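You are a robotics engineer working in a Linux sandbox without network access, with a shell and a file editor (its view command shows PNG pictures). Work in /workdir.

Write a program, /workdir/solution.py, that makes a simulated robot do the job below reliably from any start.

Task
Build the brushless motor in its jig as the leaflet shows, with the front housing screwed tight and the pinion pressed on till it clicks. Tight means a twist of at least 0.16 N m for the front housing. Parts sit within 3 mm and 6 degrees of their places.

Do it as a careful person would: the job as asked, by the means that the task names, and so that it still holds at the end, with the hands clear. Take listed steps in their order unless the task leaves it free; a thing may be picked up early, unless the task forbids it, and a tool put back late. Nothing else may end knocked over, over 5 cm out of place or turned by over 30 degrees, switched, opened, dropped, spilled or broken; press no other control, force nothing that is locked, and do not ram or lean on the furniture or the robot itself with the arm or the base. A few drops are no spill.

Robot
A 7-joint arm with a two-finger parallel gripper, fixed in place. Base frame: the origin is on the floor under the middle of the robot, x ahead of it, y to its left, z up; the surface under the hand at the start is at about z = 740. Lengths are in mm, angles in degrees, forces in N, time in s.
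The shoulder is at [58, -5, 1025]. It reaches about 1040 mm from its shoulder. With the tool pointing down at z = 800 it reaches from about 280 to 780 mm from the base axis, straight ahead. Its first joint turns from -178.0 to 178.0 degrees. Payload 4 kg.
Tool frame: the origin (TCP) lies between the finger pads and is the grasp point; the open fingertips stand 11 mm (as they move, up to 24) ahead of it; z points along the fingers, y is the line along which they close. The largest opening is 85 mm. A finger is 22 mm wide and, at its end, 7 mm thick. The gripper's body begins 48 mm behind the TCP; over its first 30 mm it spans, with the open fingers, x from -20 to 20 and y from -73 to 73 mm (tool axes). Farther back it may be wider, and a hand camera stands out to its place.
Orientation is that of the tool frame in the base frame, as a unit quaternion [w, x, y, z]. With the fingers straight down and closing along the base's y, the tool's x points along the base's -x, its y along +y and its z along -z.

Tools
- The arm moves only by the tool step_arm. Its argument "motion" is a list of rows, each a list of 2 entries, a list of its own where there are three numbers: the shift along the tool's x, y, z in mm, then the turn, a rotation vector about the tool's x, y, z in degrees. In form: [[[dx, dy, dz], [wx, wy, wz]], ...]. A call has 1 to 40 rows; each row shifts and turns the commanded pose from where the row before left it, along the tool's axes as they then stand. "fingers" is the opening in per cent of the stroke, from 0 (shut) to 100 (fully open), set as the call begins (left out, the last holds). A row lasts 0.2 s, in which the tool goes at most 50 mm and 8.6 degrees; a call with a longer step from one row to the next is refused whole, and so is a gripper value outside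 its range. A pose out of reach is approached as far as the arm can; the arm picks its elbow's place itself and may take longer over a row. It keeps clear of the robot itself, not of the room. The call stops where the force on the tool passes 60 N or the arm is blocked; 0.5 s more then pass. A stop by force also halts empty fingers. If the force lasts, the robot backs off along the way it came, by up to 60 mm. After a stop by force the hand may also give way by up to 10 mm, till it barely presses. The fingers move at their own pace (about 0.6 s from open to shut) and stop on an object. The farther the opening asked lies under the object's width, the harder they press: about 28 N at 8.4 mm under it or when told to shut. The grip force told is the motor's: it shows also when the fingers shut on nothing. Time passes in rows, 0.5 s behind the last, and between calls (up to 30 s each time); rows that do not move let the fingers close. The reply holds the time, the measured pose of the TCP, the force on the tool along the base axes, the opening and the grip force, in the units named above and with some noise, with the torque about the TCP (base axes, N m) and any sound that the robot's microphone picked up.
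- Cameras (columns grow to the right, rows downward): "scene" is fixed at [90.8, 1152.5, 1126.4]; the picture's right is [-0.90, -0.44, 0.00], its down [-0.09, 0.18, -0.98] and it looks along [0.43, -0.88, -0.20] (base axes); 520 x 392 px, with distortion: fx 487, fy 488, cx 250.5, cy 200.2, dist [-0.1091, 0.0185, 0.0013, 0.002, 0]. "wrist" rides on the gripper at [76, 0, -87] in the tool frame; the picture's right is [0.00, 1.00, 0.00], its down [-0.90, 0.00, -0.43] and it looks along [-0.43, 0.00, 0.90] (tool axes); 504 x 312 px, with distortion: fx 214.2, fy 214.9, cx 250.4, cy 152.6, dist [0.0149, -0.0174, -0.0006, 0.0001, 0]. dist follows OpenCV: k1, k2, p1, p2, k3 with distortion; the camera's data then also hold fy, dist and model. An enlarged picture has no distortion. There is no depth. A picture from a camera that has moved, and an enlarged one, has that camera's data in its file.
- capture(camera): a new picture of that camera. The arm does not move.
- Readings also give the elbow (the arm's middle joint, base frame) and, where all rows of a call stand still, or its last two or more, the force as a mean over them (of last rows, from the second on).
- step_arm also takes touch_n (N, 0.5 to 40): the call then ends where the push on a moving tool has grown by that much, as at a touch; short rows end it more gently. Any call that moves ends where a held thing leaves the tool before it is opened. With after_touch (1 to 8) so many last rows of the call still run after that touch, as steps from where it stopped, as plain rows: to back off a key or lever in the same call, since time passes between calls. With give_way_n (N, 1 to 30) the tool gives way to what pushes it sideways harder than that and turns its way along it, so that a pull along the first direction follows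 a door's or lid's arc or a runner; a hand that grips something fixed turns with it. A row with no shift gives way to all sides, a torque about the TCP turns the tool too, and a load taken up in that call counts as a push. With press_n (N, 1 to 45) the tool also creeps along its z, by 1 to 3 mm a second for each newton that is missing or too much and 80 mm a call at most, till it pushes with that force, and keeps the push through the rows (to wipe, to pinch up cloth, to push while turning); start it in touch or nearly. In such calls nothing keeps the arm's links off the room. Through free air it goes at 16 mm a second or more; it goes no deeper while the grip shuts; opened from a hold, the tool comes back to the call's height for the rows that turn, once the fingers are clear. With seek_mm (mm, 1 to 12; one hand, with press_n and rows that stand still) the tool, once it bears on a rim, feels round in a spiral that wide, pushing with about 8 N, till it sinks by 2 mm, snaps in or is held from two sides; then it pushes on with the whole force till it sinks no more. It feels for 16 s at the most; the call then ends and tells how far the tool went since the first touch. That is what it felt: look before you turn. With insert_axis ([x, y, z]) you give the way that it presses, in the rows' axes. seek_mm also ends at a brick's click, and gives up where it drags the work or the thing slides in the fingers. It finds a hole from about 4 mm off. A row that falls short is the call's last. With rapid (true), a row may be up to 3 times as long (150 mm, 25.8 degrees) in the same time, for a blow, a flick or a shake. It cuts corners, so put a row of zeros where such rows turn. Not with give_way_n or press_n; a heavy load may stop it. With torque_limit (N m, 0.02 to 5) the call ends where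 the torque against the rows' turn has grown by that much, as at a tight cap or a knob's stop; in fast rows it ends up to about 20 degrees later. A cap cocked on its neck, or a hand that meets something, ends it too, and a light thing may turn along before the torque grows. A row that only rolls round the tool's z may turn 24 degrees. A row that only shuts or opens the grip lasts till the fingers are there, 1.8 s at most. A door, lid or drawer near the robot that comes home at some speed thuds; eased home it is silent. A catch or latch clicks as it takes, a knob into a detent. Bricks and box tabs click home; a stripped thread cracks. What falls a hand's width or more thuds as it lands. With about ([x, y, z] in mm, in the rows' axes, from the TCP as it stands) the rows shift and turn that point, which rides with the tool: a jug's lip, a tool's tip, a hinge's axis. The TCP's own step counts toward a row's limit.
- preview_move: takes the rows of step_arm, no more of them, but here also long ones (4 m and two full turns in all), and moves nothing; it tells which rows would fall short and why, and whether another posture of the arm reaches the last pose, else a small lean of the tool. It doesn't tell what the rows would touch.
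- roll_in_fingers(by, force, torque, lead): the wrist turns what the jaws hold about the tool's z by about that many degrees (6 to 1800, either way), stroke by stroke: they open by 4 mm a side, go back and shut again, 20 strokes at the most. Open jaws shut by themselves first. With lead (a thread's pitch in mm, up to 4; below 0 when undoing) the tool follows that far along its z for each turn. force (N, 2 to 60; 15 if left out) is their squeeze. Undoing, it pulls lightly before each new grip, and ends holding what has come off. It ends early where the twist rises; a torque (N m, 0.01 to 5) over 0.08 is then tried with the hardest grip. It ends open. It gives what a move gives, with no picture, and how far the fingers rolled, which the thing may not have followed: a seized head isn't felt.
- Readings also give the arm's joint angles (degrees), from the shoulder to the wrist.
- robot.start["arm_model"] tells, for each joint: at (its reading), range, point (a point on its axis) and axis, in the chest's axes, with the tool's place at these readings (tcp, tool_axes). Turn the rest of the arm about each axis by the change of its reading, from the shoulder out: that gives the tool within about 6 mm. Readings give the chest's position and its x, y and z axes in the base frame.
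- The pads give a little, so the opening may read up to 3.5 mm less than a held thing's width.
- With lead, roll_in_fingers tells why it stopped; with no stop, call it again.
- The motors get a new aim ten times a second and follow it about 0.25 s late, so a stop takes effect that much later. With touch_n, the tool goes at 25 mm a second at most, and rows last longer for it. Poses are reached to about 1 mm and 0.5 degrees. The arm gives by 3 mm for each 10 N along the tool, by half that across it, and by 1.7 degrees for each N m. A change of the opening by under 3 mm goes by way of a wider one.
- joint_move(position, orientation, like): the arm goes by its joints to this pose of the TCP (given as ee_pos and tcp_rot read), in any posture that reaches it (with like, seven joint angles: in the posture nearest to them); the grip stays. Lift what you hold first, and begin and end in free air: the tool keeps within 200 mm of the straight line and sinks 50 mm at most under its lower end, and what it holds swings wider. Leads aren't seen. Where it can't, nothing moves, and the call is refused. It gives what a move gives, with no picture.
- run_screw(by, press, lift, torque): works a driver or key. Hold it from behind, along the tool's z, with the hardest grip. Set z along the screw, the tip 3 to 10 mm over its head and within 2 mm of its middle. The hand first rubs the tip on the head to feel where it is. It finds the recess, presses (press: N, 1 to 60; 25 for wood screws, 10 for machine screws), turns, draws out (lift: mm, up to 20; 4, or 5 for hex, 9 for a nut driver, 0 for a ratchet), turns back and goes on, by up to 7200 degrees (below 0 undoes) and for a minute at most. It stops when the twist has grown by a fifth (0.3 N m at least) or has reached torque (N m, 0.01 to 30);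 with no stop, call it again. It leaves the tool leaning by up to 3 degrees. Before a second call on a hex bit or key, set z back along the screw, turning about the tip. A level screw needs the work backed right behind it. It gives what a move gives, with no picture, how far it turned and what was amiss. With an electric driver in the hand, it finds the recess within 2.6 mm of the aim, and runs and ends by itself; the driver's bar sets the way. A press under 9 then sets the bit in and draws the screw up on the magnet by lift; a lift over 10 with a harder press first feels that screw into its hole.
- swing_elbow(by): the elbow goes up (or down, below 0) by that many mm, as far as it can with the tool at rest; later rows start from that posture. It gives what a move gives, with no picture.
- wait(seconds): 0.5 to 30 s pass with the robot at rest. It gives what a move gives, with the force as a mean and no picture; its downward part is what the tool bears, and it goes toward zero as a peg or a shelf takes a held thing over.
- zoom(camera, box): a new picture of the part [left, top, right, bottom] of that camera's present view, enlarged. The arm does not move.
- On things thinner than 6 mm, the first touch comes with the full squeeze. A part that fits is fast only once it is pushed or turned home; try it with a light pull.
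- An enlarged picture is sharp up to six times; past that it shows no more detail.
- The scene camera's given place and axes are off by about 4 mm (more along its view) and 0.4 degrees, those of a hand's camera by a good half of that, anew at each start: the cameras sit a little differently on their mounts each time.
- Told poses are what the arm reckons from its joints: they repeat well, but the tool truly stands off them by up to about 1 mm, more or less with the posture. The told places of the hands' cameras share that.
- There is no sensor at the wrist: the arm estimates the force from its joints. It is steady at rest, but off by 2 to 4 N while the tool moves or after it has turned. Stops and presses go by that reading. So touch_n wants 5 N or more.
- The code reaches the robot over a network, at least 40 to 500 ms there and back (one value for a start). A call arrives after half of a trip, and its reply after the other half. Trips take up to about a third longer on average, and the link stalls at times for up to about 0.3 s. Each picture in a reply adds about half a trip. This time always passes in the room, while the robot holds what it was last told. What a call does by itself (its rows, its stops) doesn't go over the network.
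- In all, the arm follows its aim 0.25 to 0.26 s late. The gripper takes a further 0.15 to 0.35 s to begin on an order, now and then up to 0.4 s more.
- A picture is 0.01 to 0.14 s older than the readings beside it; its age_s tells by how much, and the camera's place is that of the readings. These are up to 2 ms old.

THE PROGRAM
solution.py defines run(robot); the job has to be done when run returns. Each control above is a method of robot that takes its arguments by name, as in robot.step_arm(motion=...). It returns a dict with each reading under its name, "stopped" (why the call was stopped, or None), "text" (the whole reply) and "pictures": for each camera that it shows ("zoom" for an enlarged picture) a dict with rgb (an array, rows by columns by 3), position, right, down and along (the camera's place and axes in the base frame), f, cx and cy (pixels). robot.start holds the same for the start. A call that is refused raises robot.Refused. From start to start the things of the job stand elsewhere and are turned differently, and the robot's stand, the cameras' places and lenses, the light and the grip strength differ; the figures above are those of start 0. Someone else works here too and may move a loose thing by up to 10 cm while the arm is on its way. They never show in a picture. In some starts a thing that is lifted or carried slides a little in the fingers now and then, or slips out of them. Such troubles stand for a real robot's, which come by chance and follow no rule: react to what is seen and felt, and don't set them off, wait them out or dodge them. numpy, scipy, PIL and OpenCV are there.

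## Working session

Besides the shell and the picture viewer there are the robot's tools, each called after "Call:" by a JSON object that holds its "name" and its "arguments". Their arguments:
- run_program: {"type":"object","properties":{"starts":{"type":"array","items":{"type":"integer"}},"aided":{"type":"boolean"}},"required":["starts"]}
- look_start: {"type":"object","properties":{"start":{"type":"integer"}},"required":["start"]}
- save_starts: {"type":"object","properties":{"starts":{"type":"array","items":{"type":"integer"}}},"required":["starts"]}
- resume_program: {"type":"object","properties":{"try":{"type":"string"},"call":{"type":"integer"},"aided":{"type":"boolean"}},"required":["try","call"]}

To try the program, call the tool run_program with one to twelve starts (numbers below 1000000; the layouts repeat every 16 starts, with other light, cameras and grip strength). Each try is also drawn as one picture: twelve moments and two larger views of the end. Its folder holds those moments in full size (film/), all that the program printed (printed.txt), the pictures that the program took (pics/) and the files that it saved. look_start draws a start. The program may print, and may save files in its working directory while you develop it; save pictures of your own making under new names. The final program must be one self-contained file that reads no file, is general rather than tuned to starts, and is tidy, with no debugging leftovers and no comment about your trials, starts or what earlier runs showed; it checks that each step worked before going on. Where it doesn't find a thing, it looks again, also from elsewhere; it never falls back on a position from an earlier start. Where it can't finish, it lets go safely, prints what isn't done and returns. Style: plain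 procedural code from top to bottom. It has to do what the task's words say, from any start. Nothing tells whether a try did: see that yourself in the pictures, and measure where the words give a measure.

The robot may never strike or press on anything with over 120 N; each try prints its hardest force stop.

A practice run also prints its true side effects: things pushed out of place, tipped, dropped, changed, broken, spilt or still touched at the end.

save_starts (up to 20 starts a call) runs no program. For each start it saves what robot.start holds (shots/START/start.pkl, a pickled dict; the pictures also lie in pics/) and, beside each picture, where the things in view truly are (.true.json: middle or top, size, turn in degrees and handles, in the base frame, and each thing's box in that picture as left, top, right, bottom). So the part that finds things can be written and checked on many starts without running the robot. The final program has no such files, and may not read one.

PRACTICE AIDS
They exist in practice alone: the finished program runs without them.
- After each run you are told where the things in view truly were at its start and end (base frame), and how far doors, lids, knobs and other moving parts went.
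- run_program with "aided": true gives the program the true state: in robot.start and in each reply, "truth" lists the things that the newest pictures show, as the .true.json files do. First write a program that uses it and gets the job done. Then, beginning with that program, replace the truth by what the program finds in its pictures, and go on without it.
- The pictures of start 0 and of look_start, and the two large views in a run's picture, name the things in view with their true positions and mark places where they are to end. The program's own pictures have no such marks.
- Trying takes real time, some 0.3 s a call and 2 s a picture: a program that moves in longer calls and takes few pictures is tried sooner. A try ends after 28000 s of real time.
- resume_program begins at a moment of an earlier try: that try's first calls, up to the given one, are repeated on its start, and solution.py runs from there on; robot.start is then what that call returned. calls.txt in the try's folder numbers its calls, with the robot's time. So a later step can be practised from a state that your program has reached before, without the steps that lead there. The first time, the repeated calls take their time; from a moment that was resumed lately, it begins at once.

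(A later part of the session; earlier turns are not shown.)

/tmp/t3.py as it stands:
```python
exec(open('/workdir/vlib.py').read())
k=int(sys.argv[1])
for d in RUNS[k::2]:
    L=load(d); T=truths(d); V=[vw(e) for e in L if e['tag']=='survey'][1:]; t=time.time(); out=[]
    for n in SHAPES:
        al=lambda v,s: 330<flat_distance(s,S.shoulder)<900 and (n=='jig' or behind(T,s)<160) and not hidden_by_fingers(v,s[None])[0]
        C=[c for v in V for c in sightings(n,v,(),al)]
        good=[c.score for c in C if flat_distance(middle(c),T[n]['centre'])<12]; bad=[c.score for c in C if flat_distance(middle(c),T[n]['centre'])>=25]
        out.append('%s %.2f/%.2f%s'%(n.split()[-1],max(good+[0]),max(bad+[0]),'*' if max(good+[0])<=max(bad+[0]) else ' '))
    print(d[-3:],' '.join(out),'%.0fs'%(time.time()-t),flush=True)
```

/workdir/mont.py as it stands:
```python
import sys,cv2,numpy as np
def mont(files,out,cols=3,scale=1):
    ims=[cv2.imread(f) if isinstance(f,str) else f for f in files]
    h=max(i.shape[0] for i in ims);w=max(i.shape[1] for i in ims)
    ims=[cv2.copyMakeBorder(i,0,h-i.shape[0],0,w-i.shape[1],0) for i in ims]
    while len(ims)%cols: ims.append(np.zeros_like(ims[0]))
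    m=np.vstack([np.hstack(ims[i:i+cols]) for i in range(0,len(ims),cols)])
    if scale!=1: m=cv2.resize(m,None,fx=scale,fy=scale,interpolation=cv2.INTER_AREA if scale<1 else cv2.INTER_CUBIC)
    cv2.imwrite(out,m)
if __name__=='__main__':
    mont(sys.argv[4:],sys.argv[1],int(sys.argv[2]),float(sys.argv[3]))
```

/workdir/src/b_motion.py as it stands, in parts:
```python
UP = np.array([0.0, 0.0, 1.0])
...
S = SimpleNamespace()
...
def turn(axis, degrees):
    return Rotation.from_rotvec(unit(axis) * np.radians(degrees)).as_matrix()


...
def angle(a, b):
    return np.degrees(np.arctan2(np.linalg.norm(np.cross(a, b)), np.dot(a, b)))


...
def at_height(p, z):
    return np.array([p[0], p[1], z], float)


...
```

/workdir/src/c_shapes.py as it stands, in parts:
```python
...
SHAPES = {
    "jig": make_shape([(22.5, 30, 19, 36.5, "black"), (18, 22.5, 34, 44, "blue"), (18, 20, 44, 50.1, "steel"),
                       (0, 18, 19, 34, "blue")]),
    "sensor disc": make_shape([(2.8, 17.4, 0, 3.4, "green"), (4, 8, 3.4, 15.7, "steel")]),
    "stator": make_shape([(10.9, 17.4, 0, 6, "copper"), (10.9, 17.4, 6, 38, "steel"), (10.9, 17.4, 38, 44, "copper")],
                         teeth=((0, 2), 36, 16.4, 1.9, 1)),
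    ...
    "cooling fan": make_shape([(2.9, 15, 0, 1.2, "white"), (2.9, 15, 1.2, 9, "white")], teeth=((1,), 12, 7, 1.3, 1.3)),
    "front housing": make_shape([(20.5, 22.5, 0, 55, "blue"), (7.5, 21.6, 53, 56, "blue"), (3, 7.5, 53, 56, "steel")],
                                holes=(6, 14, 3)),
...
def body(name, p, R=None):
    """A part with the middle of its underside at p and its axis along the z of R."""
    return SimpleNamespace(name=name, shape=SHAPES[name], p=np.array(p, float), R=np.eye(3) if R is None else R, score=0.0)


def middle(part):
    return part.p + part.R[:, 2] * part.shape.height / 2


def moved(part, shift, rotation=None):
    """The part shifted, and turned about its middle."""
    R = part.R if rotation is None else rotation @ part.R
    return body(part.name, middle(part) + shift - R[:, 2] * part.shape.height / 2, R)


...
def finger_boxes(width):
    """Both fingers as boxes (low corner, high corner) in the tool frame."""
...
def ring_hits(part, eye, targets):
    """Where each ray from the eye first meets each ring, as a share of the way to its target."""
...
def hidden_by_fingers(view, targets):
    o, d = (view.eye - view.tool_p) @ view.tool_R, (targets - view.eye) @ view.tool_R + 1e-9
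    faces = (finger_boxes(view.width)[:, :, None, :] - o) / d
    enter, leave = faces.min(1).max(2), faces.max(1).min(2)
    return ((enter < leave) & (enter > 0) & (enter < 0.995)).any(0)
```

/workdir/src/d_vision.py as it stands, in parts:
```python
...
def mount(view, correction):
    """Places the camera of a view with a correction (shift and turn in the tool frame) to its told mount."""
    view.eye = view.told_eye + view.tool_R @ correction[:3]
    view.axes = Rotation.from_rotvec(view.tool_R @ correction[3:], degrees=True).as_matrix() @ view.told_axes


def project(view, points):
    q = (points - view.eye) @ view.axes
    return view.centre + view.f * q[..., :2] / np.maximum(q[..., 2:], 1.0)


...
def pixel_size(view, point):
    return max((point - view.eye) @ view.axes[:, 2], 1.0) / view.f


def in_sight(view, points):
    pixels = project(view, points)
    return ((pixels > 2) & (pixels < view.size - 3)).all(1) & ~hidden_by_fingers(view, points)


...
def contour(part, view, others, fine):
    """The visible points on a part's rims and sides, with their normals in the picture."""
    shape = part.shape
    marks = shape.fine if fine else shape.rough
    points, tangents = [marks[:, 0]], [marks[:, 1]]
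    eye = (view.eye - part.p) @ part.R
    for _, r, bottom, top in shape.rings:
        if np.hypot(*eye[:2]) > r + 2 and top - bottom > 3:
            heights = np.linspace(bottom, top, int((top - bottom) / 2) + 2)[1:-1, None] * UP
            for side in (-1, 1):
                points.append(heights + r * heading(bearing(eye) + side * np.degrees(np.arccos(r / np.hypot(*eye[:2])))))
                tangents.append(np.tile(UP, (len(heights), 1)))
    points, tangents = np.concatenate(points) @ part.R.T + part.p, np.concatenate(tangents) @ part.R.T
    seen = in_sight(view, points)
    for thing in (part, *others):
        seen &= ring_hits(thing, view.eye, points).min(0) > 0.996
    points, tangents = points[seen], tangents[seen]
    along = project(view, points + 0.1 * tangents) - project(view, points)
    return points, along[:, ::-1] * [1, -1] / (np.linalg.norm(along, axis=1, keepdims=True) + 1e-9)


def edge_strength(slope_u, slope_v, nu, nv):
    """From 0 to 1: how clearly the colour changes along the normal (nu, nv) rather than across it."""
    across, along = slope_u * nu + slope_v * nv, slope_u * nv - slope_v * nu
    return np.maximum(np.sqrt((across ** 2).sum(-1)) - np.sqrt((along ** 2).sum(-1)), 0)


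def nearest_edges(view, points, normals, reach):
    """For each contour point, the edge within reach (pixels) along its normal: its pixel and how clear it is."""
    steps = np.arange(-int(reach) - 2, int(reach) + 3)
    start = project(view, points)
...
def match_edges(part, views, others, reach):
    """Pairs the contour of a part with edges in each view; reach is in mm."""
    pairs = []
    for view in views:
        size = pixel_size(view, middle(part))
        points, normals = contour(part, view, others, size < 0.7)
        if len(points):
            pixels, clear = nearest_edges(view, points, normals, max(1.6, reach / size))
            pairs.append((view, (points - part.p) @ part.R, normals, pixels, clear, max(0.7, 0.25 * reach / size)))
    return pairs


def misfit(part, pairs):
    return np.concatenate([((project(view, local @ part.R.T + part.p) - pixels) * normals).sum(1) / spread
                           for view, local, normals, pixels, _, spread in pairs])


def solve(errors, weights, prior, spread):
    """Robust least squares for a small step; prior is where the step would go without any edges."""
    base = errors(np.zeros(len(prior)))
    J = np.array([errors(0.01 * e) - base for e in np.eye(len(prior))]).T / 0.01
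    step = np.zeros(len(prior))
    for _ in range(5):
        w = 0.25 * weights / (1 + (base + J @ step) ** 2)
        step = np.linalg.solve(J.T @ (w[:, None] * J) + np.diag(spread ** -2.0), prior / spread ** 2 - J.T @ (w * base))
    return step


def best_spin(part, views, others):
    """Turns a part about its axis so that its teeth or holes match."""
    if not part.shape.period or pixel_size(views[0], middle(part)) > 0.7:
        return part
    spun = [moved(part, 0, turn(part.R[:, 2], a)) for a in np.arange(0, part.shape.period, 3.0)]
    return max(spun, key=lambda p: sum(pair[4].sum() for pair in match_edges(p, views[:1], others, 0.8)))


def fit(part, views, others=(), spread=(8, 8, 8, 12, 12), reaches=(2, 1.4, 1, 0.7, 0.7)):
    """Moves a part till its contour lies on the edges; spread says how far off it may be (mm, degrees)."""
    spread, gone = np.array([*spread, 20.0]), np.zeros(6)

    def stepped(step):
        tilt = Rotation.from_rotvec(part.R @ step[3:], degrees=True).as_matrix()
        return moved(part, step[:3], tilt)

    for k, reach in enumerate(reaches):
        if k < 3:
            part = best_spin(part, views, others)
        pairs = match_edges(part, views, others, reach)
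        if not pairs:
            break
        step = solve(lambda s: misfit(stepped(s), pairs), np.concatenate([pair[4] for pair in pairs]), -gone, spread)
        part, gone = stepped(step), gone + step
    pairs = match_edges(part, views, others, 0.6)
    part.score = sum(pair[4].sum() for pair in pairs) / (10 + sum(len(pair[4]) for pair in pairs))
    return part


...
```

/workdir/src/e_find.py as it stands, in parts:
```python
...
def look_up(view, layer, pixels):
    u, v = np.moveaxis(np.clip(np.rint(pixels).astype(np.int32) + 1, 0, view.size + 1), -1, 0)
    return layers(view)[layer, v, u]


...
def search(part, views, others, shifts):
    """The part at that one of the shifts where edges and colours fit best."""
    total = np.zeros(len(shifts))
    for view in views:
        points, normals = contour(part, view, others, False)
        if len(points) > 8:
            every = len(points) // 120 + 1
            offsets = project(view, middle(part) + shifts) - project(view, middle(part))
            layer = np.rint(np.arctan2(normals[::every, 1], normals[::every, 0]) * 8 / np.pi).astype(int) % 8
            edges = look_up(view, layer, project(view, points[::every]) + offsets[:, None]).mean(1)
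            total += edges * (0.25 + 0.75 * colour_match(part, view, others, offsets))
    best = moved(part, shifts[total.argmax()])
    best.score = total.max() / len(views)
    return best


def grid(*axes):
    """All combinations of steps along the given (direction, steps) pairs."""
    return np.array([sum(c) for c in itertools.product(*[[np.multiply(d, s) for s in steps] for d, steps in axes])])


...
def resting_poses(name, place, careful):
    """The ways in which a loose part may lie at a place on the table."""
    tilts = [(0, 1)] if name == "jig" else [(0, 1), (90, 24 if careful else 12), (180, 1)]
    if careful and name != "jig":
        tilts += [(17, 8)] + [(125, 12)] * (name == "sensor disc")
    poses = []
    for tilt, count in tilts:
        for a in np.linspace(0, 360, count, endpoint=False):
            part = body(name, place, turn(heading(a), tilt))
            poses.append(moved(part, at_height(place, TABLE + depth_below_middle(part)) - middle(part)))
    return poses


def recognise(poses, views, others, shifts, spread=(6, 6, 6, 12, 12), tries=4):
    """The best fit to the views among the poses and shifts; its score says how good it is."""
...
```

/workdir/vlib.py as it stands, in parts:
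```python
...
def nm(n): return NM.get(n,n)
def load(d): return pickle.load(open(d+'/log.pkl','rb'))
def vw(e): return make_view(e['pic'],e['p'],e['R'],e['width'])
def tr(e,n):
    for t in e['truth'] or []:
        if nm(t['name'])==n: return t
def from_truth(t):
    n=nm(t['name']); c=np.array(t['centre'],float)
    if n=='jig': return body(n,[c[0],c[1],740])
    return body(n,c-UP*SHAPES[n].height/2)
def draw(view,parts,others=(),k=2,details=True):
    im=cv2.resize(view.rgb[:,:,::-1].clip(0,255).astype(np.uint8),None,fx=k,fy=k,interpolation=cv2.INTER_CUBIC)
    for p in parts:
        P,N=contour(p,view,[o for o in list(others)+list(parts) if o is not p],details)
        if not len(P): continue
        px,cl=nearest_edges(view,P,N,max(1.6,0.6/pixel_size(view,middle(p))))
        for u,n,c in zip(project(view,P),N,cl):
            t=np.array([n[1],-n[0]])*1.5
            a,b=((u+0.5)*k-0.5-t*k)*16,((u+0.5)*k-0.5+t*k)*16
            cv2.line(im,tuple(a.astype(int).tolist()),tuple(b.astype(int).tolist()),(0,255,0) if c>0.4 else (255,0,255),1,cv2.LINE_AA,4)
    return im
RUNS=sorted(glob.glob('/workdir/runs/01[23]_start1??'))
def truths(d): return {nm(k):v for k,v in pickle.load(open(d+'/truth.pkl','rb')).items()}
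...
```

View /workdir/pics/a.png

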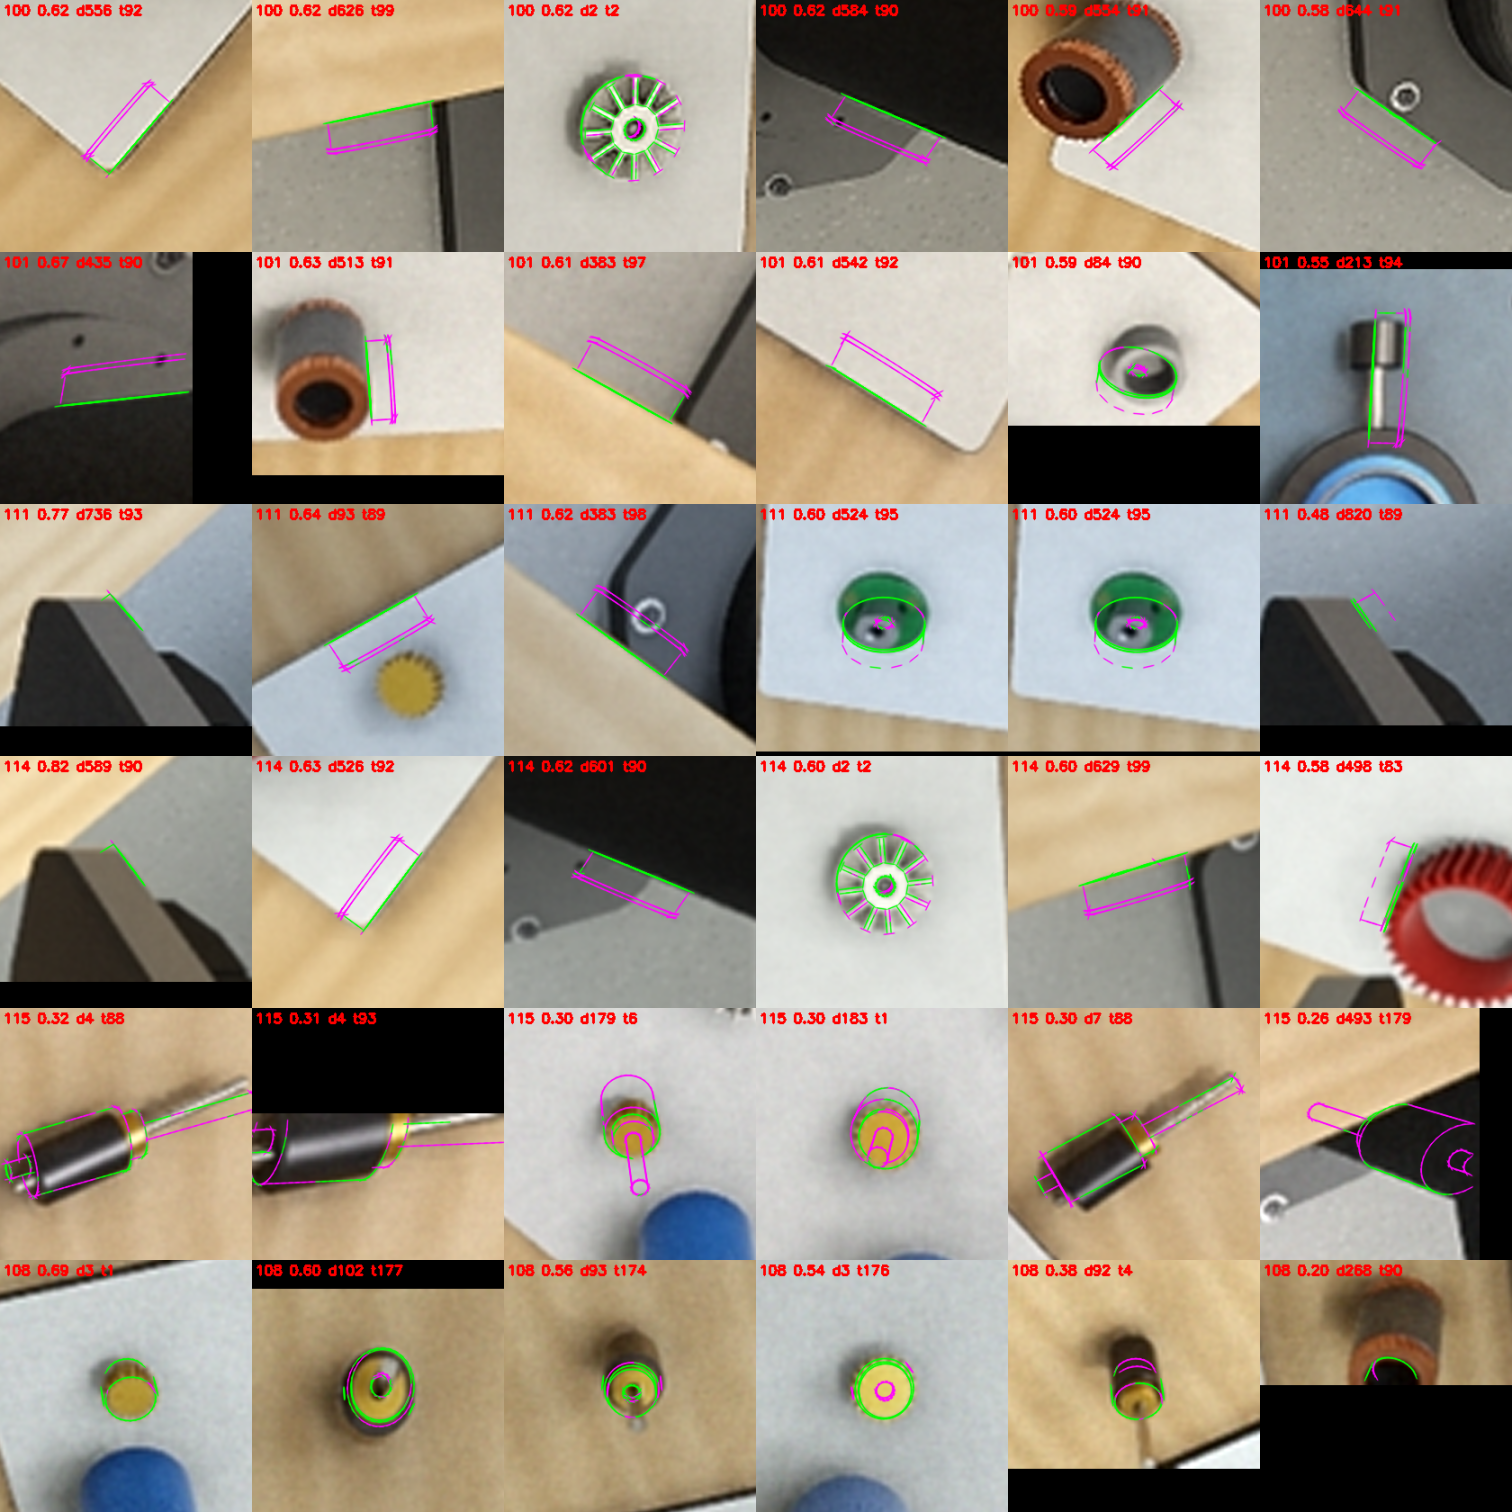

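```bash
cd /workdir; python - <<'E'
s=open('src/d_vision.py').read()
a=s.index('    seen = in_sight(view, points)'); b=s.index('def edge_strength')
s=s[:a]+'''    for thing in (part, *others):
        seen = ring_hits(thing, view.eye, points).min(0) > 0.996
        points, tangents = points[seen], tangents[seen]
    pixels = project(view, points)
    along = project(view, points + 0.1 * tangents) - pixels
    normals = along[:, ::-1] * [1, -1] / (np.linalg.norm(along, axis=1, keepdims=True) + 1e-9)
    distinct = np.unique(np.rint(pixels / 2.5) @ [8, 80000] + direction(normals), return_index=True)[1]
    seen = distinct[in_sight(view, points[distinct])]
    return points[seen], normals[seen], len(seen) / max(len(distinct), 1)


def direction(normals):
    return np.rint(np.arctan2(normals[:, 1], normals[:, 0]) * 8 / np.pi).astype(int) % 8


'''+s[b:]
s=s.replace('"""The visible points on a part\'s rims and sides, with their normals in the picture."""','"""The visible points on a part\'s rims and sides, their normals in the picture, and the share that is in sight."""')
s=s.replace('points, normals = contour(part, view, others, size < 0.7)','points, normals, share = contour(part, view, others, size < 0.7)')
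s=s.replace('''            pairs.append((view, (points - part.p) @ part.R, normals, pixels, clear, max(0.7, 0.25 * reach / size)))''',
'''            pairs.append(SimpleNamespace(view=view, local=(points - part.p) @ part.R, normals=normals, pixels=pixels,
                                         clear=clear, share=share, spread=max(0.7, 0.25 * reach / size)))''')
a=s.index('def misfit'); b=s.index('def solve')
s=s[:a]+'''def misfit(part, pairs):
    return np.concatenate([((project(pair.view, pair.local @ part.R.T + part.p) - pair.pixels) * pair.normals).sum(1)
                           / pair.spread for pair in pairs])


def agreement(part, views, others, reach=0.6):
    """From 0 to 1: how much of the contour lies on edges."""
    return sum(pair.clear.sum() / (len(pair.clear) + 8) * min(1, pair.share / 0.6)
               for pair in match_edges(part, views, others, reach)) / len(views)


'''+s[b:]
s=s.replace('np.concatenate([pair[4] for pair in pairs])','np.concatenate([pair.clear for pair in pairs])')
s=s.replace('''    pairs = match_edges(part, views, others, 0.6)
    part.score = sum(pair[4].sum() for pair in pairs) / (10 + sum(len(pair[4]) for pair in pairs))
''','''    part.score = agreement(part, views, others)
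''')
s=s.replace('''    if not part.shape.period or pixel_size(views[0], middle(part)) > 0.7:
        return part''','''    if not part.shape.period:
        return part''')
s=s.replace("key=lambda p: sum(pair[4].sum() for pair in match_edges(p, views[:1], others, 0.8)))","key=lambda p: agreement(p, views[:1], others, 0.8))")
s=s.replace("np.arange(0, part.shape.period, 3.0)]","np.arange(6) * part.shape.period / 6]")
open('src/d_vision.py','w').write(s)
s=open('src/e_find.py').read()
s=s.replace('points, normals = contour(part, view, others, False)','points, normals, share = contour(part, view, others, False)')
s=s.replace('''            layer = np.rint(np.arctan2(normals[::every, 1], normals[::every, 0]) * 8 / np.pi).astype(int) % 8
            edges = look_up(view, layer, project(view, points[::every]) + offsets[:, None]).mean(1)
            total += edges * (0.25''','''            edges = look_up(view, direction(normals[::every]), project(view, points[::every]) + offsets[:, None]).mean(1)
            total += min(1, share / 0.6) * edges * (0.25''')
a=s.index('    tilts = [(0, 1)] if'); b=s.index('    poses = []')
s=s[:a]+'''    tilts = [(0, 1)]
    if name != "jig":
        tilts += [(180, 1)] + [(17, 8)] * careful
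        tilts += {"rotor": [(90, 36)], "sensor disc": [(128, 12)], "cooling fan": []}.get(name, [(90, 24 if careful else 12)])
'''+s[b:]
open('src/e_find.py','w').write(s)
s=open('src/c_shapes.py').read()
s=s.replace('faces = (finger_boxes(view.width)[:, :, None, :] - o) / d','faces = ((finger_boxes(view.width) + [[-0.8], [0.8]])[:, :, None, :] - o) / d')
open('src/c_shapes.py','w').write(s)
s=open('vlib.py').read()
s=s.replace('P,N=contour(','P,N,_=contour(')
open('vlib.py','w').write(s)
E
export OMP_NUM_THREADS=1 OPENBLAS_NUM_THREADS=1; python /tmp/t3.py 0 > /tmp/o0 & python /tmp/t3.py 1 > /tmp/o1; wait; sort /tmp/o0 /tmp/o1
cat > /tmp/t5.py <<'E'
exec(open('/workdir/vlib.py').read())
k=int(sys.argv[1]); rng=np.random.default_rng(k)
st=np.arange(-14,15,1.4); sh=grid(([1,0,0],st),([0,1,0],st),(UP,[-3,1,5,9,13,18]))
for d in RUNS[k::2]:
    L=load(d); T=truths(d); out=[]; t=time.time(); S.mount=np.zeros(6)
    V=[vw(e) for e in L if nm(e['tag'])=='jig']; j=recognise(resting_poses('jig',T['jig']['centre'],True),V,(),sh)
    e=j.p-at_height(T['jig']['centre'],740); S.mount[:3]=-V[0].tool_R.T@e
    for n in SHAPES:
        V=[vw(e) for e in L if nm(e['tag'])==n]; c=np.array(T[n]['centre'])
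        p=recognise(resting_poses(n,c+rng.uniform(-8,8,3),True),V,(),sh); e=middle(p)-c; e[2]*=n!='jig'
        tl=angle(p.R[:,2],UP); tl=min(tl,180-tl) if n in('stator','heat sink') else tl
        out.append('%s %.2f %.1f %.0f/%d'%(n.split()[-1][:4],p.score,np.linalg.norm(e),tl,T[n]['tilt']))
    print(d[-3:],' | '.join(out),'%.0fs'%(time.time()-t),flush=True)
E
python /tmp/t5.py 0 > /tmp/o0 & python /tmp/t5.py 1 > /tmp/o1; wait; sort /tmp/o0 /tmp/o1
```

```text
100 jig 0.61/0.25  disc 0.77/0.00  stator 0.72/0.40  rotor 0.64/0.46  fan 0.66/0.38  housing 0.68/0.40  sink 0.56/0.08  pinion 0.63/0.48  26s
101 jig 0.54/0.22  disc 0.68/0.00  stator 0.73/0.33  rotor 0.64/0.37  fan 0.60/0.39  housing 0.66/0.33  sink 0.56/0.00  pinion 0.70/0.43  23s
102 jig 0.54/0.24  disc 0.48/0.00  stator 0.60/0.31  rotor 0.74/0.37  fan 0.61/0.37  housing 0.66/0.41  sink 0.61/0.00  pinion 0.63/0.54  18s
103 jig 0.52/0.22  disc 0.68/0.00  stator 0.59/0.34  rotor 0.60/0.32  fan 0.61/0.34  housing 0.64/0.41  sink 0.61/0.00  pinion 0.69/0.45  17s
104 jig 0.56/0.22  disc 0.67/0.00  stator 0.55/0.33  rotor 0.64/0.33  fan 0.67/0.36  housing 0.69/0.47  sink 0.61/0.15  pinion 0.69/0.45  14s
105 jig 0.61/0.22  disc 0.71/0.00  stator 0.66/0.27  rotor 0.78/0.35  fan 0.64/0.39  housing 0.67/0.40  sink 0.55/0.14  pinion 0.68/0.56  12s
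106 jig 0.56/0.23  disc 0.40/0.00  stator 0.57/0.31  rotor 0.67/0.33  fan 0.60/0.34  housing 0.61/0.40  sink 0.57/0.00  pinion 0.64/0.48  13s
107 jig 0.58/0.20  disc 0.75/0.00  stator 0.64/0.26  rotor 0.76/0.35  fan 0.70/0.38  housing 0.69/0.41  sink 0.57/0.00  pinion 0.66/0.46  9s
108 jig 0.55/0.21  disc 0.76/0.00  stator 0.60/0.24  rotor 0.68/0.40  fan 0.66/0.38  housing 0.66/0.38  sink 0.42/0.00  pinion 0.68/0.57  10s
109 jig 0.49/0.24  disc 0.71/0.00  stator 0.52/0.26  rotor 0.62/0.36  fan 0.58/0.36  housing 0.67/0.41  sink 0.55/0.00  pinion 0.66/0.35  10s
110 jig 0.59/0.22  disc 0.70/0.00  stator 0.59/0.27  rotor 0.70/0.27  fan 0.47/0.33  housing 0.60/0.37  sink 0.63/0.00  pinion 0.64/0.47  7s
111 jig 0.45/0.23  disc 0.69/0.00  stator 0.65/0.22  rotor 0.73/0.30  fan 0.63/0.32  housing 0.63/0.41  sink 0.58/0.00  pinion 0.63/0.46  7s
112 jig 0.47/0.31  disc 0.71/0.00  stator 0.76/0.24  rotor 0.65/0.30  fan 0.52/0.40  housing 0.63/0.40  sink 0.62/0.15  pinion 0.64/0.37  12s
113 jig 0.48/0.23  disc 0.76/0.00  stator 0.55/0.15  rotor 0.57/0.43  fan 0.62/0.37  housing 0.65/0.40  sink 0.50/0.00  pinion 0.67/0.39  10s
114 jig 0.57/0.21  disc 0.72/0.00  stator 0.48/0.07  rotor 0.60/0.44  fan 0.58/0.38  housing 0.64/0.41  sink 0.52/0.00  pinion 0.62/0.31  8s
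115 jig 0.50/0.23  disc 0.71/0.00  stator 0.55/0.19  rotor 0.45/0.31  fan 0.60/0.30  housing 0.60/0.42  sink 0.58/0.00  pinion 0.70/0.20  11s
100 jig 0.68 0.1 1/0 | disc 0.70 0.9 0/0 | stat 0.70 0.6 0/0 | roto 0.71 1.4 0/0 | fan 0.80 1.0 0/0 | hous 0.74 0.5 0/0 | sink 0.79 0.6 0/0 | pini 0.78 0.3 1/0 7s
101 jig 0.30 2.1 4/0 | disc 0.65 7.4 0/0 | stat 0.73 6.2 0/0 | roto 0.67 7.1 1/0 | fan 0.82 7.2 0/0 | hous 0.75 7.3 0/0 | sink 0.71 7.0 0/0 | pini 0.83 6.5 0/0 7s
102 jig 0.62 0.1 0/0 | disc 0.59 1.5 18/19 | stat 0.60 0.2 1/0 | roto 0.73 1.4 0/0 | fan 0.83 1.3 0/0 | hous 0.77 1.1 0/0 | sink 0.75 1.1 0/0 | pini 0.78 0.7 1/0 8s
103 jig 0.67 0.1 0/0 | disc 0.73 1.1 0/0 | stat 0.67 1.2 0/0 | roto 0.72 1.7 0/0 | fan 0.77 2.0 1/0 | hous 0.72 1.5 0/0 | sink 0.77 1.7 0/0 | pini 0.81 1.6 0/0 7s
104 jig 0.57 0.1 2/0 | disc 0.71 0.5 0/0 | stat 0.71 0.9 0/0 | roto 0.70 0.3 0/0 | fan 0.77 0.5 0/0 | hous 0.74 0.1 0/0 | sink 0.85 0.6 0/0 | pini 0.77 0.8 1/0 7s
105 jig 0.29 2.0 2/0 | disc 0.70 0.5 0/0 | stat 0.68 0.7 0/0 | roto 0.73 0.7 0/0 | fan 0.78 0.5 1/0 | hous 0.77 0.3 0/0 | sink 0.76 0.6 0/0 | pini 0.76 0.9 0/0 7s
106 jig 0.36 2.2 4/0 | disc 0.56 1.5 19/18 | stat 0.67 0.4 1/0 | roto 0.65 0.8 0/0 | fan 0.77 0.8 1/0 | hous 0.68 1.1 90/90 | sink 0.83 0.7 0/0 | pini 0.76 0.4 0/0 7s
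107 jig 0.74 0.1 0/0 | disc 0.74 0.3 0/0 | stat 0.68 0.8 0/0 | roto 0.74 0.7 0/0 | fan 0.81 0.5 0/0 | hous 0.77 0.6 0/0 | sink 0.72 0.2 0/0 | pini 0.84 0.5 0/0 7s
108 jig 0.68 0.1 0/0 | disc 0.73 0.6 0/0 | stat 0.70 0.5 0/0 | roto 0.76 0.7 0/0 | fan 0.82 0.9 0/0 | hous 0.76 0.7 0/0 | sink 0.75 1.6 14/14 | pini 0.74 1.2 1/0 8s
109 jig 0.69 0.1 0/0 | disc 0.70 0.7 0/0 | stat 0.60 0.6 1/0 | roto 0.69 1.1 0/0 | fan 0.77 0.6 0/0 | hous 0.72 0.7 0/0 | sink 0.77 0.6 0/0 | pini 0.82 0.9 0/0 7s
110 jig 0.66 0.2 0/0 | disc 0.71 0.4 0/0 | stat 0.67 0.6 0/0 | roto 0.64 0.2 1/0 | fan 0.74 0.8 1/0 | hous 0.71 0.6 0/0 | sink 0.77 0.4 1/0 | pini 0.82 0.5 0/0 7s
111 jig 0.26 2.2 4/0 | disc 0.74 8.6 0/0 | stat 0.65 7.0 0/0 | roto 0.70 6.9 0/0 | fan 0.82 8.0 0/0 | hous 0.58 7.3 2/0 | sink 0.79 7.1 0/0 | pini 0.81 7.9 1/0 7s
112 jig 0.62 1.0 0/0 | disc 0.68 1.7 1/0 | stat 0.66 1.0 0/0 | roto 0.72 0.8 0/0 | fan 0.77 1.3 0/0 | hous 0.75 0.5 0/0 | sink 0.81 0.8 0/0 | pini 0.82 0.9 0/0 7s
113 jig 0.23 2.7 4/0 | disc 0.72 9.6 0/0 | stat 0.69 9.6 0/0 | roto 0.68 9.4 0/0 | fan 0.79 10.1 0/0 | hous 0.76 9.8 0/0 | sink 0.35 9.2 2/0 | pini 0.80 9.5 0/0 7s
114 jig 0.67 2.8 0/0 | disc 0.71 5.6 0/0 | stat 0.60 7.2 0/0 | roto 0.69 6.6 0/0 | fan 0.80 6.4 1/0 | hous 0.74 6.4 0/0 | sink 0.82 5.8 0/0 | pini 0.81 6.5 1/0 7s
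115 jig 0.27 2.5 4/0 | disc 0.73 6.3 0/0 | stat 0.64 6.4 1/0 | roto 0.54 6.0 90/90 | fan 0.75 7.2 0/0 | hous 0.67 6.9 1/0 | sink 0.73 7.2 1/0 | pini 0.80 6.9 1/0 7s
```

```bash
cd /workdir; cat > /tmp/t6.py <<'E'
exec(open('/workdir/vlib.py').read())
k=int(sys.argv[1]); rng=np.random.default_rng(k)
obs=[o for o in pickle.load(open('/tmp/obs.pkl','rb')) if o['n']=='jig']
pics=[e for d in ['/workdir/runs/007_start1']+RUNS for e in load(d) if nm(e['tag'])=='jig']
st=np.arange(-14,15,1.0); sh=grid(([1,0,0],st),([0,1,0],st)); out=[]
for e in pics[k::2]:
    v=vw(e); c=at_height(tr(e,'jig')['centre'],740); r=[]
    for rep in range(3):
        c1=c+rng.uniform(-1,1,3)*[6,6,3]
        p=recognise([body('jig',c1+dz*UP) for dz in (-6,-3,0,3,6)],[v],(),sh,(3,3,3,.01,.01)); r.append('%.2f %s'%(p.score,(p.p-c).round(1)))
    print(*r)
E
export OMP_NUM_THREADS=1 OPENBLAS_NUM_THREADS=1; python /tmp/t6.py 0 > /tmp/o0 & python /tmp/t6.py 1 > /tmp/o1; wait; cat /tmp/o0 /tmp/o1 | sort | head -24
```

```text
0.61 [-0.3  0.6 -0.1] 0.61 [-0.3  0.6 -0.1] 0.61 [-0.3  0.6 -0.1]
0.62 [-1.1 -0.3 -3.1] 0.62 [-1.1 -0.3 -3.1] 0.62 [-1.1 -0.3 -3.1]
0.63 [ 0.2 -3.2  0.1] 0.63 [ 0.2 -3.2  0.1] 0.63 [ 0.2 -3.2  0. ]
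0.63 [-1.4 -2.6 -0.3] 0.63 [-1.4 -2.6 -0.3] 0.63 [-1.4 -2.6 -0.3]
0.63 [2.  0.1 2.3] 0.63 [2.  0.1 2.3] 0.63 [2.  0.1 2.3]
0.64 [ 0.6  2.  -3.4] 0.65 [ 0.6  2.  -3.4] 0.65 [ 0.6  2.  -3.4]
0.67 [-0.1 -0.6 -4.2] 0.67 [-0.1 -0.6 -4.2] 0.67 [-0.1 -0.6 -4.2]
0.68 [ 1.  -2.1  2.9] 0.68 [ 1.  -2.1  2.9] 0.68 [ 1.  -2.1  2.9]
0.68 [ 1.3  2.2 -3.8] 0.67 [ 1.3  2.2 -3.8] 0.67 [ 1.3  2.2 -3.8]
0.68 [-2.6  0.9  1.7] 0.68 [-2.6  0.9  1.7] 0.68 [-2.6  0.9  1.7]
0.68 [-2.7 -1.1 -3.2] 0.68 [-2.7 -1.1 -3.2] 0.67 [-2.7 -1.1 -3.2]
0.69 [ 1.4  0.  -2.3] 0.69 [ 1.4  0.  -2.3] 0.69 [ 1.4  0.  -2.3]
0.69 [-0.2 -3.6  2.3] 0.68 [-0.2 -3.6  2.3] 0.69 [-0.2 -3.6  2.3]
0.69 [-1.2  2.5 -2.7] 0.68 [-1.2  2.5 -2.7] 0.68 [-1.2  2.5 -2.7]
0.69 [-2.4  0.8 -3.1] 0.69 [-2.4  0.8 -3.1] 0.70 [-2.4  0.8 -3.1]
0.69 [0.4 0.8 0.1] 0.69 [0.4 0.8 0.1] 0.69 [0.4 0.8 0.1]
0.69 [2.4 0.6 1. ] 0.69 [2.4 0.6 1. ] 0.69 [2.4 0.6 1. ]
0.71 [-0.4  0.7 -3.2] 0.71 [-0.4  0.7 -3.2] 0.71 [-0.4  0.7 -3.2]
0.73 [-0.5  0.9 -0.4] 0.74 [-0.5  0.9 -0.4] 0.74 [-0.5  0.9 -0.4]
0.74 [ 0.4  2.8 -3.2] 0.74 [ 0.4  2.8 -3.2] 0.74 [ 0.4  2.8 -3.2]
0.74 [-1.1 -0.1 -2.7] 0.74 [-1.1 -0.1 -2.7] 0.74 [-1.1 -0.1 -2.7]
0.75 [ 1.5  0.1 -1.9] 0.75 [ 1.5  0.1 -1.9] 0.75 [ 1.5  0.1 -1.9]
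0.75 [-0.3 -3.4  2.3] 0.75 [-0.3 -3.5  2.4] 0.75 [-0.3 -3.5  2.4]
0.75 [-1.1 -2.6 -0.6] 0.75 [-1.1 -2.6 -0.6] 0.75 [-1.1 -2.6 -0.6]
```

```bash
cd /workdir; cat > /tmp/t7.py <<'E'
exec(open('/workdir/vlib.py').read())
rng=np.random.default_rng(0)
S.mount=np.array([3.02,-0.85,-2.82,-0.13,-0.11,-0.17])
L=load('runs/009_start1')+load('runs/010_start1')
SEAT={'sensor disc':34,'stator':38,'rotor':44,'cooling fan':84,'front housing':44,'heat sink':37,'pinion':104}
ims=[]
for e in L:
    *n,w=e['tag'].split(); n=nm(' '.join(n)); t=tr(e,n)
    if w not in('open','held0','held','seated','down') or t is None: continue
    v=vw(e); p0=from_truth(t); jig=body('jig',[595,170,740]); asm=[jig]+[body(k,jig.p+SEAT[k]*UP) for k in list(SEAT)[:list(SEAT).index(n)]]
    others=asm if w in('seated','down') else ()
    st=np.arange(-7,8,1.); sh=grid((v.axes[:,0],st),(v.axes[:,1],st)); out=[]
    for rep in range(3):
        p1=moved(p0,v.tool_R@(rng.uniform(-1,1,3)*[4,1,4]),turn(v.tool_R[:,1],rng.uniform(-8,8)))
        t0=time.time(); p=recognise([moved(p1,dz*v.axes[:,2],turn(v.tool_R[:,1],a)) for a in(-12,-6,0,6,12) for dz in (-4,0,4)],[v],others,sh,(3,3,3,6,6))
        out.append('%.2f %s %.1f'%(p.score,((middle(p)-middle(p0))).round(1),angle(p.R[:,2],UP)))
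    s=''
    if w=='held':
        j=fit(jig,[v],asm[1:]+[p],(2,2,1,.01,.01)); s=' JIG %.2f %s'%(j.score,(j.p-jig.p).round(1))
    print(e['tag'],t['tilt'],'|',' | '.join(out),s)
    if w in('held','seated'): ims.append(draw(v,[p]+([j] if w=='held' else []),asm[1:] if w=='held' else others)[:,150:860])
mont(ims,'pics/a.png',5,0.55)
E
OMP_NUM_THREADS=1 python /tmp/t7.py
```

```text
sensor disc open 0 | 0.75 [-0.2  0.1  0.1] 0.1 | 0.75 [-1.6  2.1 -2.7] 0.6 | 0.75 [-0.2  0.2  0. ] 0.1 
sensor disc held0 0 | 0.67 [-2.1  2.3 -3.6] 1.0 | 0.67 [-2.1  2.3 -3.5] 0.4 | 0.67 [-2.2  2.4 -3.8] 1.3 
sensor disc held 0 | 0.68 [-1.4  2.5 -3.6] 0.6 | 0.68 [-1.4  2.4 -3.5] 0.5 | 0.68 [-1.4  2.4 -3.5] 0.6  JIG 0.42 [-0.2 -0.  -0.2]
sensor disc down 0 | 0.69 [-1.   1.8 -2.5] 1.5 | 0.69 [-1.   1.9 -2.6] 1.5 | 0.66 [-0.8  1.5 -1.8] 2.1 
sensor disc seated 0 | 0.51 [-1.5  3.3 -3.1] 16.5 | 0.58 [-0.2  0.4 -2.5] 2.7 | 0.54 [-0.6  1.1  4.1] 21.8 
stator open 0 | 0.77 [ 0.1  0.9 -0.8] 0.3 | 0.77 [ 0.1  0.9 -0.8] 0.3 | 0.77 [ 0.1  0.9 -0.9] 0.3 
stator held0 0 | 0.78 [ 0.3  0.3 -1.1] 0.5 | 0.78 [ 0.3  0.3 -1.1] 0.5 | 0.78 [ 0.3  0.3 -1.1] 0.6 
stator held 0 | 0.71 [-0.4  0.5 -1. ] 0.9 | 0.71 [-0.4  0.5 -1. ] 0.9 | 0.72 [-0.4  0.6 -1.1] 0.9  JIG 0.70 [-0.1  0.  -0.3]
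stator down 0 | 0.74 [-0.2 -0.  -0.6] 1.2 | 0.73 [-0.2 -0.1 -0.6] 1.3 | 0.74 [-0.2 -0.2 -0.5] 1.3 
stator seated 0 | 0.67 [-0.4  1.4 -2.6] 1.2 | 0.67 [-0.4  1.5 -2.5] 1.3 | 0.66 [-0.2  0.  -1.3] 1.1 
rotor open 0 | 0.73 [-0.   1.1 -2.6] 0.3 | 0.73 [ 0.   1.  -2.4] 0.3 | 0.73 [ 0.1  0.9 -2.1] 0.1 
rotor held0 0 | 0.62 [ 0.2 -0.5  0.2] 0.9 | 0.62 [ 0.  -0.2 -0.3] 0.7 | 0.61 [-0.9  2.3 -5. ] 0.9 
rotor held 0 | 0.53 [ 0.1  0.5 -2.6] 7.5 | 0.53 [ 0.2  0.3 -2.1] 7.1 | 0.59 [-0.1  1.3 -4.9] 12.5  JIG 0.59 [ 0.1 -0.3 -0.2]
rotor down 0 | 0.42 [ 0.4 -1.9 -3.3] 3.7 | 0.43 [ 0.3 -2.2  3.5] 4.1 | 0.44 [ 0.7 -3.6  6.6] 8.2 
rotor seated 0 | 0.67 [-0.1 -1.2  1.9] 0.3 | 0.49 [-0.8  1.6 -3.6] 7.5 | 0.62 [-0.7  0.8 -3.3] 1.2 
cooling fan open 0 | 0.70 [-0.1  0.7 -0.6] 0.3 | 0.70 [-0.1  0.6 -0.3] 0.4 | 0.70 [-0.1  0.9 -0.8] 0.6 
cooling fan held0 1 | 0.70 [ 0.1  1.3 -2.3] 1.1 | 0.69 [ 0.1  1.1 -2.1] 1.2 | 0.70 [-0.  -0.1 -0.6] 1.5 
cooling fan held 1 | 0.68 [-0.3  0.4 -0.7] 0.8 | 0.68 [-0.2  0.3 -0.5] 0.7 | 0.68 [-0.2  0.3 -0.6] 0.8  JIG 0.17 [-0.1 -0.5 -0.1]
cooling fan down 1 | 0.43 [ 0.6 -2.4 -2.9] 7.6 | 0.54 [ 0.1 -0.3 -2.3] 6.3 | 0.39 [ 1.7 -2.7 -1.4] 2.6 
cooling fan seated 0 | 0.69 [ 0.3 -0.8  1.4] 0.9 | 0.68 [ 0.2 -0.7  1.1] 0.1 | 0.52 [-0.2  0.5 -3.2] 5.7 
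front housing open 0 | 0.81 [ 0.1 -0.1 -0.5] 0.2 | 0.81 [ 0.1 -0.2 -0.4] 0.2 | 0.81 [ 0.1 -0.2 -0.4] 0.2 
front housing held0 0 | 0.81 [-0.1 -0.1 -0.4] 0.2 | 0.81 [-0.1 -0.1 -0.4] 0.2 | 0.81 [-0.1 -0.1 -0.4] 0.2 
front housing held 0 | 0.76 [-0.6  0.5 -1. ] 0.3 | 0.76 [-0.6  0.5 -1. ] 0.3 | 0.77 [-0.6  0.5 -1. ] 0.3  JIG 0.62 [ 0.1 -0.1 -0. ]
front housing down 0 | 0.78 [ 0.   0.1 -0.9] 0.4 | 0.78 [ 0.   0.1 -0.9] 0.4 | 0.78 [ 0.   0.1 -0.9] 0.4 
front housing seated 0 | 0.78 [-0.3 -0.8  0. ] 0.1 | 0.78 [-0.3 -0.8  0. ] 0.1 | 0.77 [-0.3 -0.7 -0. ] 0.1 
heat sink open 0 | 0.85 [ 0.2 -0.   0.2] 0.3 | 0.85 [ 0.2 -0.   0.2] 0.3 | 0.85 [ 0.2 -0.   0.2] 0.3 
heat sink held0 0 | 0.81 [-0.5 -0.7 -0. ] 0.3 | 0.81 [-0.5 -0.7 -0. ] 0.3 | 0.81 [-0.5 -0.7 -0. ] 0.3 
heat sink held 0 | 0.74 [ 0.4  0.2 -0.5] 0.6 | 0.74 [ 0.4  0.2 -0.6] 0.7 | 0.74 [ 0.4  0.2 -0.6] 0.6  JIG 0.51 [-0.   0.5 -0.1]
heat sink down 0 | 0.57 [-0.5 -0.6 -0.2] 1.4 | 0.39 [-0.2 -0.2  1. ] 7.0 | 0.56 [-0.4 -0.5 -0.3] 1.0 
heat sink seated 0 | 0.62 [ 0.5  0.2 -0.1] 0.9 | 0.42 [0.5 0.  4.3] 3.3 | 0.63 [0.6 0.2 0.2] 0.8 
brass pinion open 0 | 0.00 [  5.7 -11.3   0.7] 15.9 | 0.00 [ 7.5 -5.4 -0.1] 16.9 | 0.00 [  6.5 -12.6   0.9] 13.7 
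brass pinion open 0 | 0.76 [ 0.4  1.5 -2.1] 2.2 | 0.80 [ 0.4  0.3 -0.7] 0.9 | 0.79 [ 0.4  1.1 -1.6] 1.9 
brass pinion held0 0 | 0.79 [-0.1  1.7 -2.3] 1.5 | 0.79 [-0.1  1.8 -2.5] 1.2 | 0.80 [-0.1  1.7 -2.3] 1.0 
brass pinion held 0 | 0.38 [ 0.   1.9 -1.2] 4.5 | 0.76 [-0.2  2.  -2.3] 1.8 | 0.76 [-0.2  2.  -2.3] 1.9  JIG 0.00 [0. 0. 0.]
brass pinion down 0 | 0.70 [-0.2  0.8 -2. ] 3.0 | 0.78 [-0.2  1.1 -2.4] 1.0 | 0.58 [ 0.1 -1.3 -0.7] 4.8 
brass pinion seated 0 | 0.74 [ 0.3 -1.   0.2] 0.6 | 0.73 [ 0.5 -1.5  1.1] 0.7 | 0.73 [ 0.2 -0.6 -0.4] 0.5 
```

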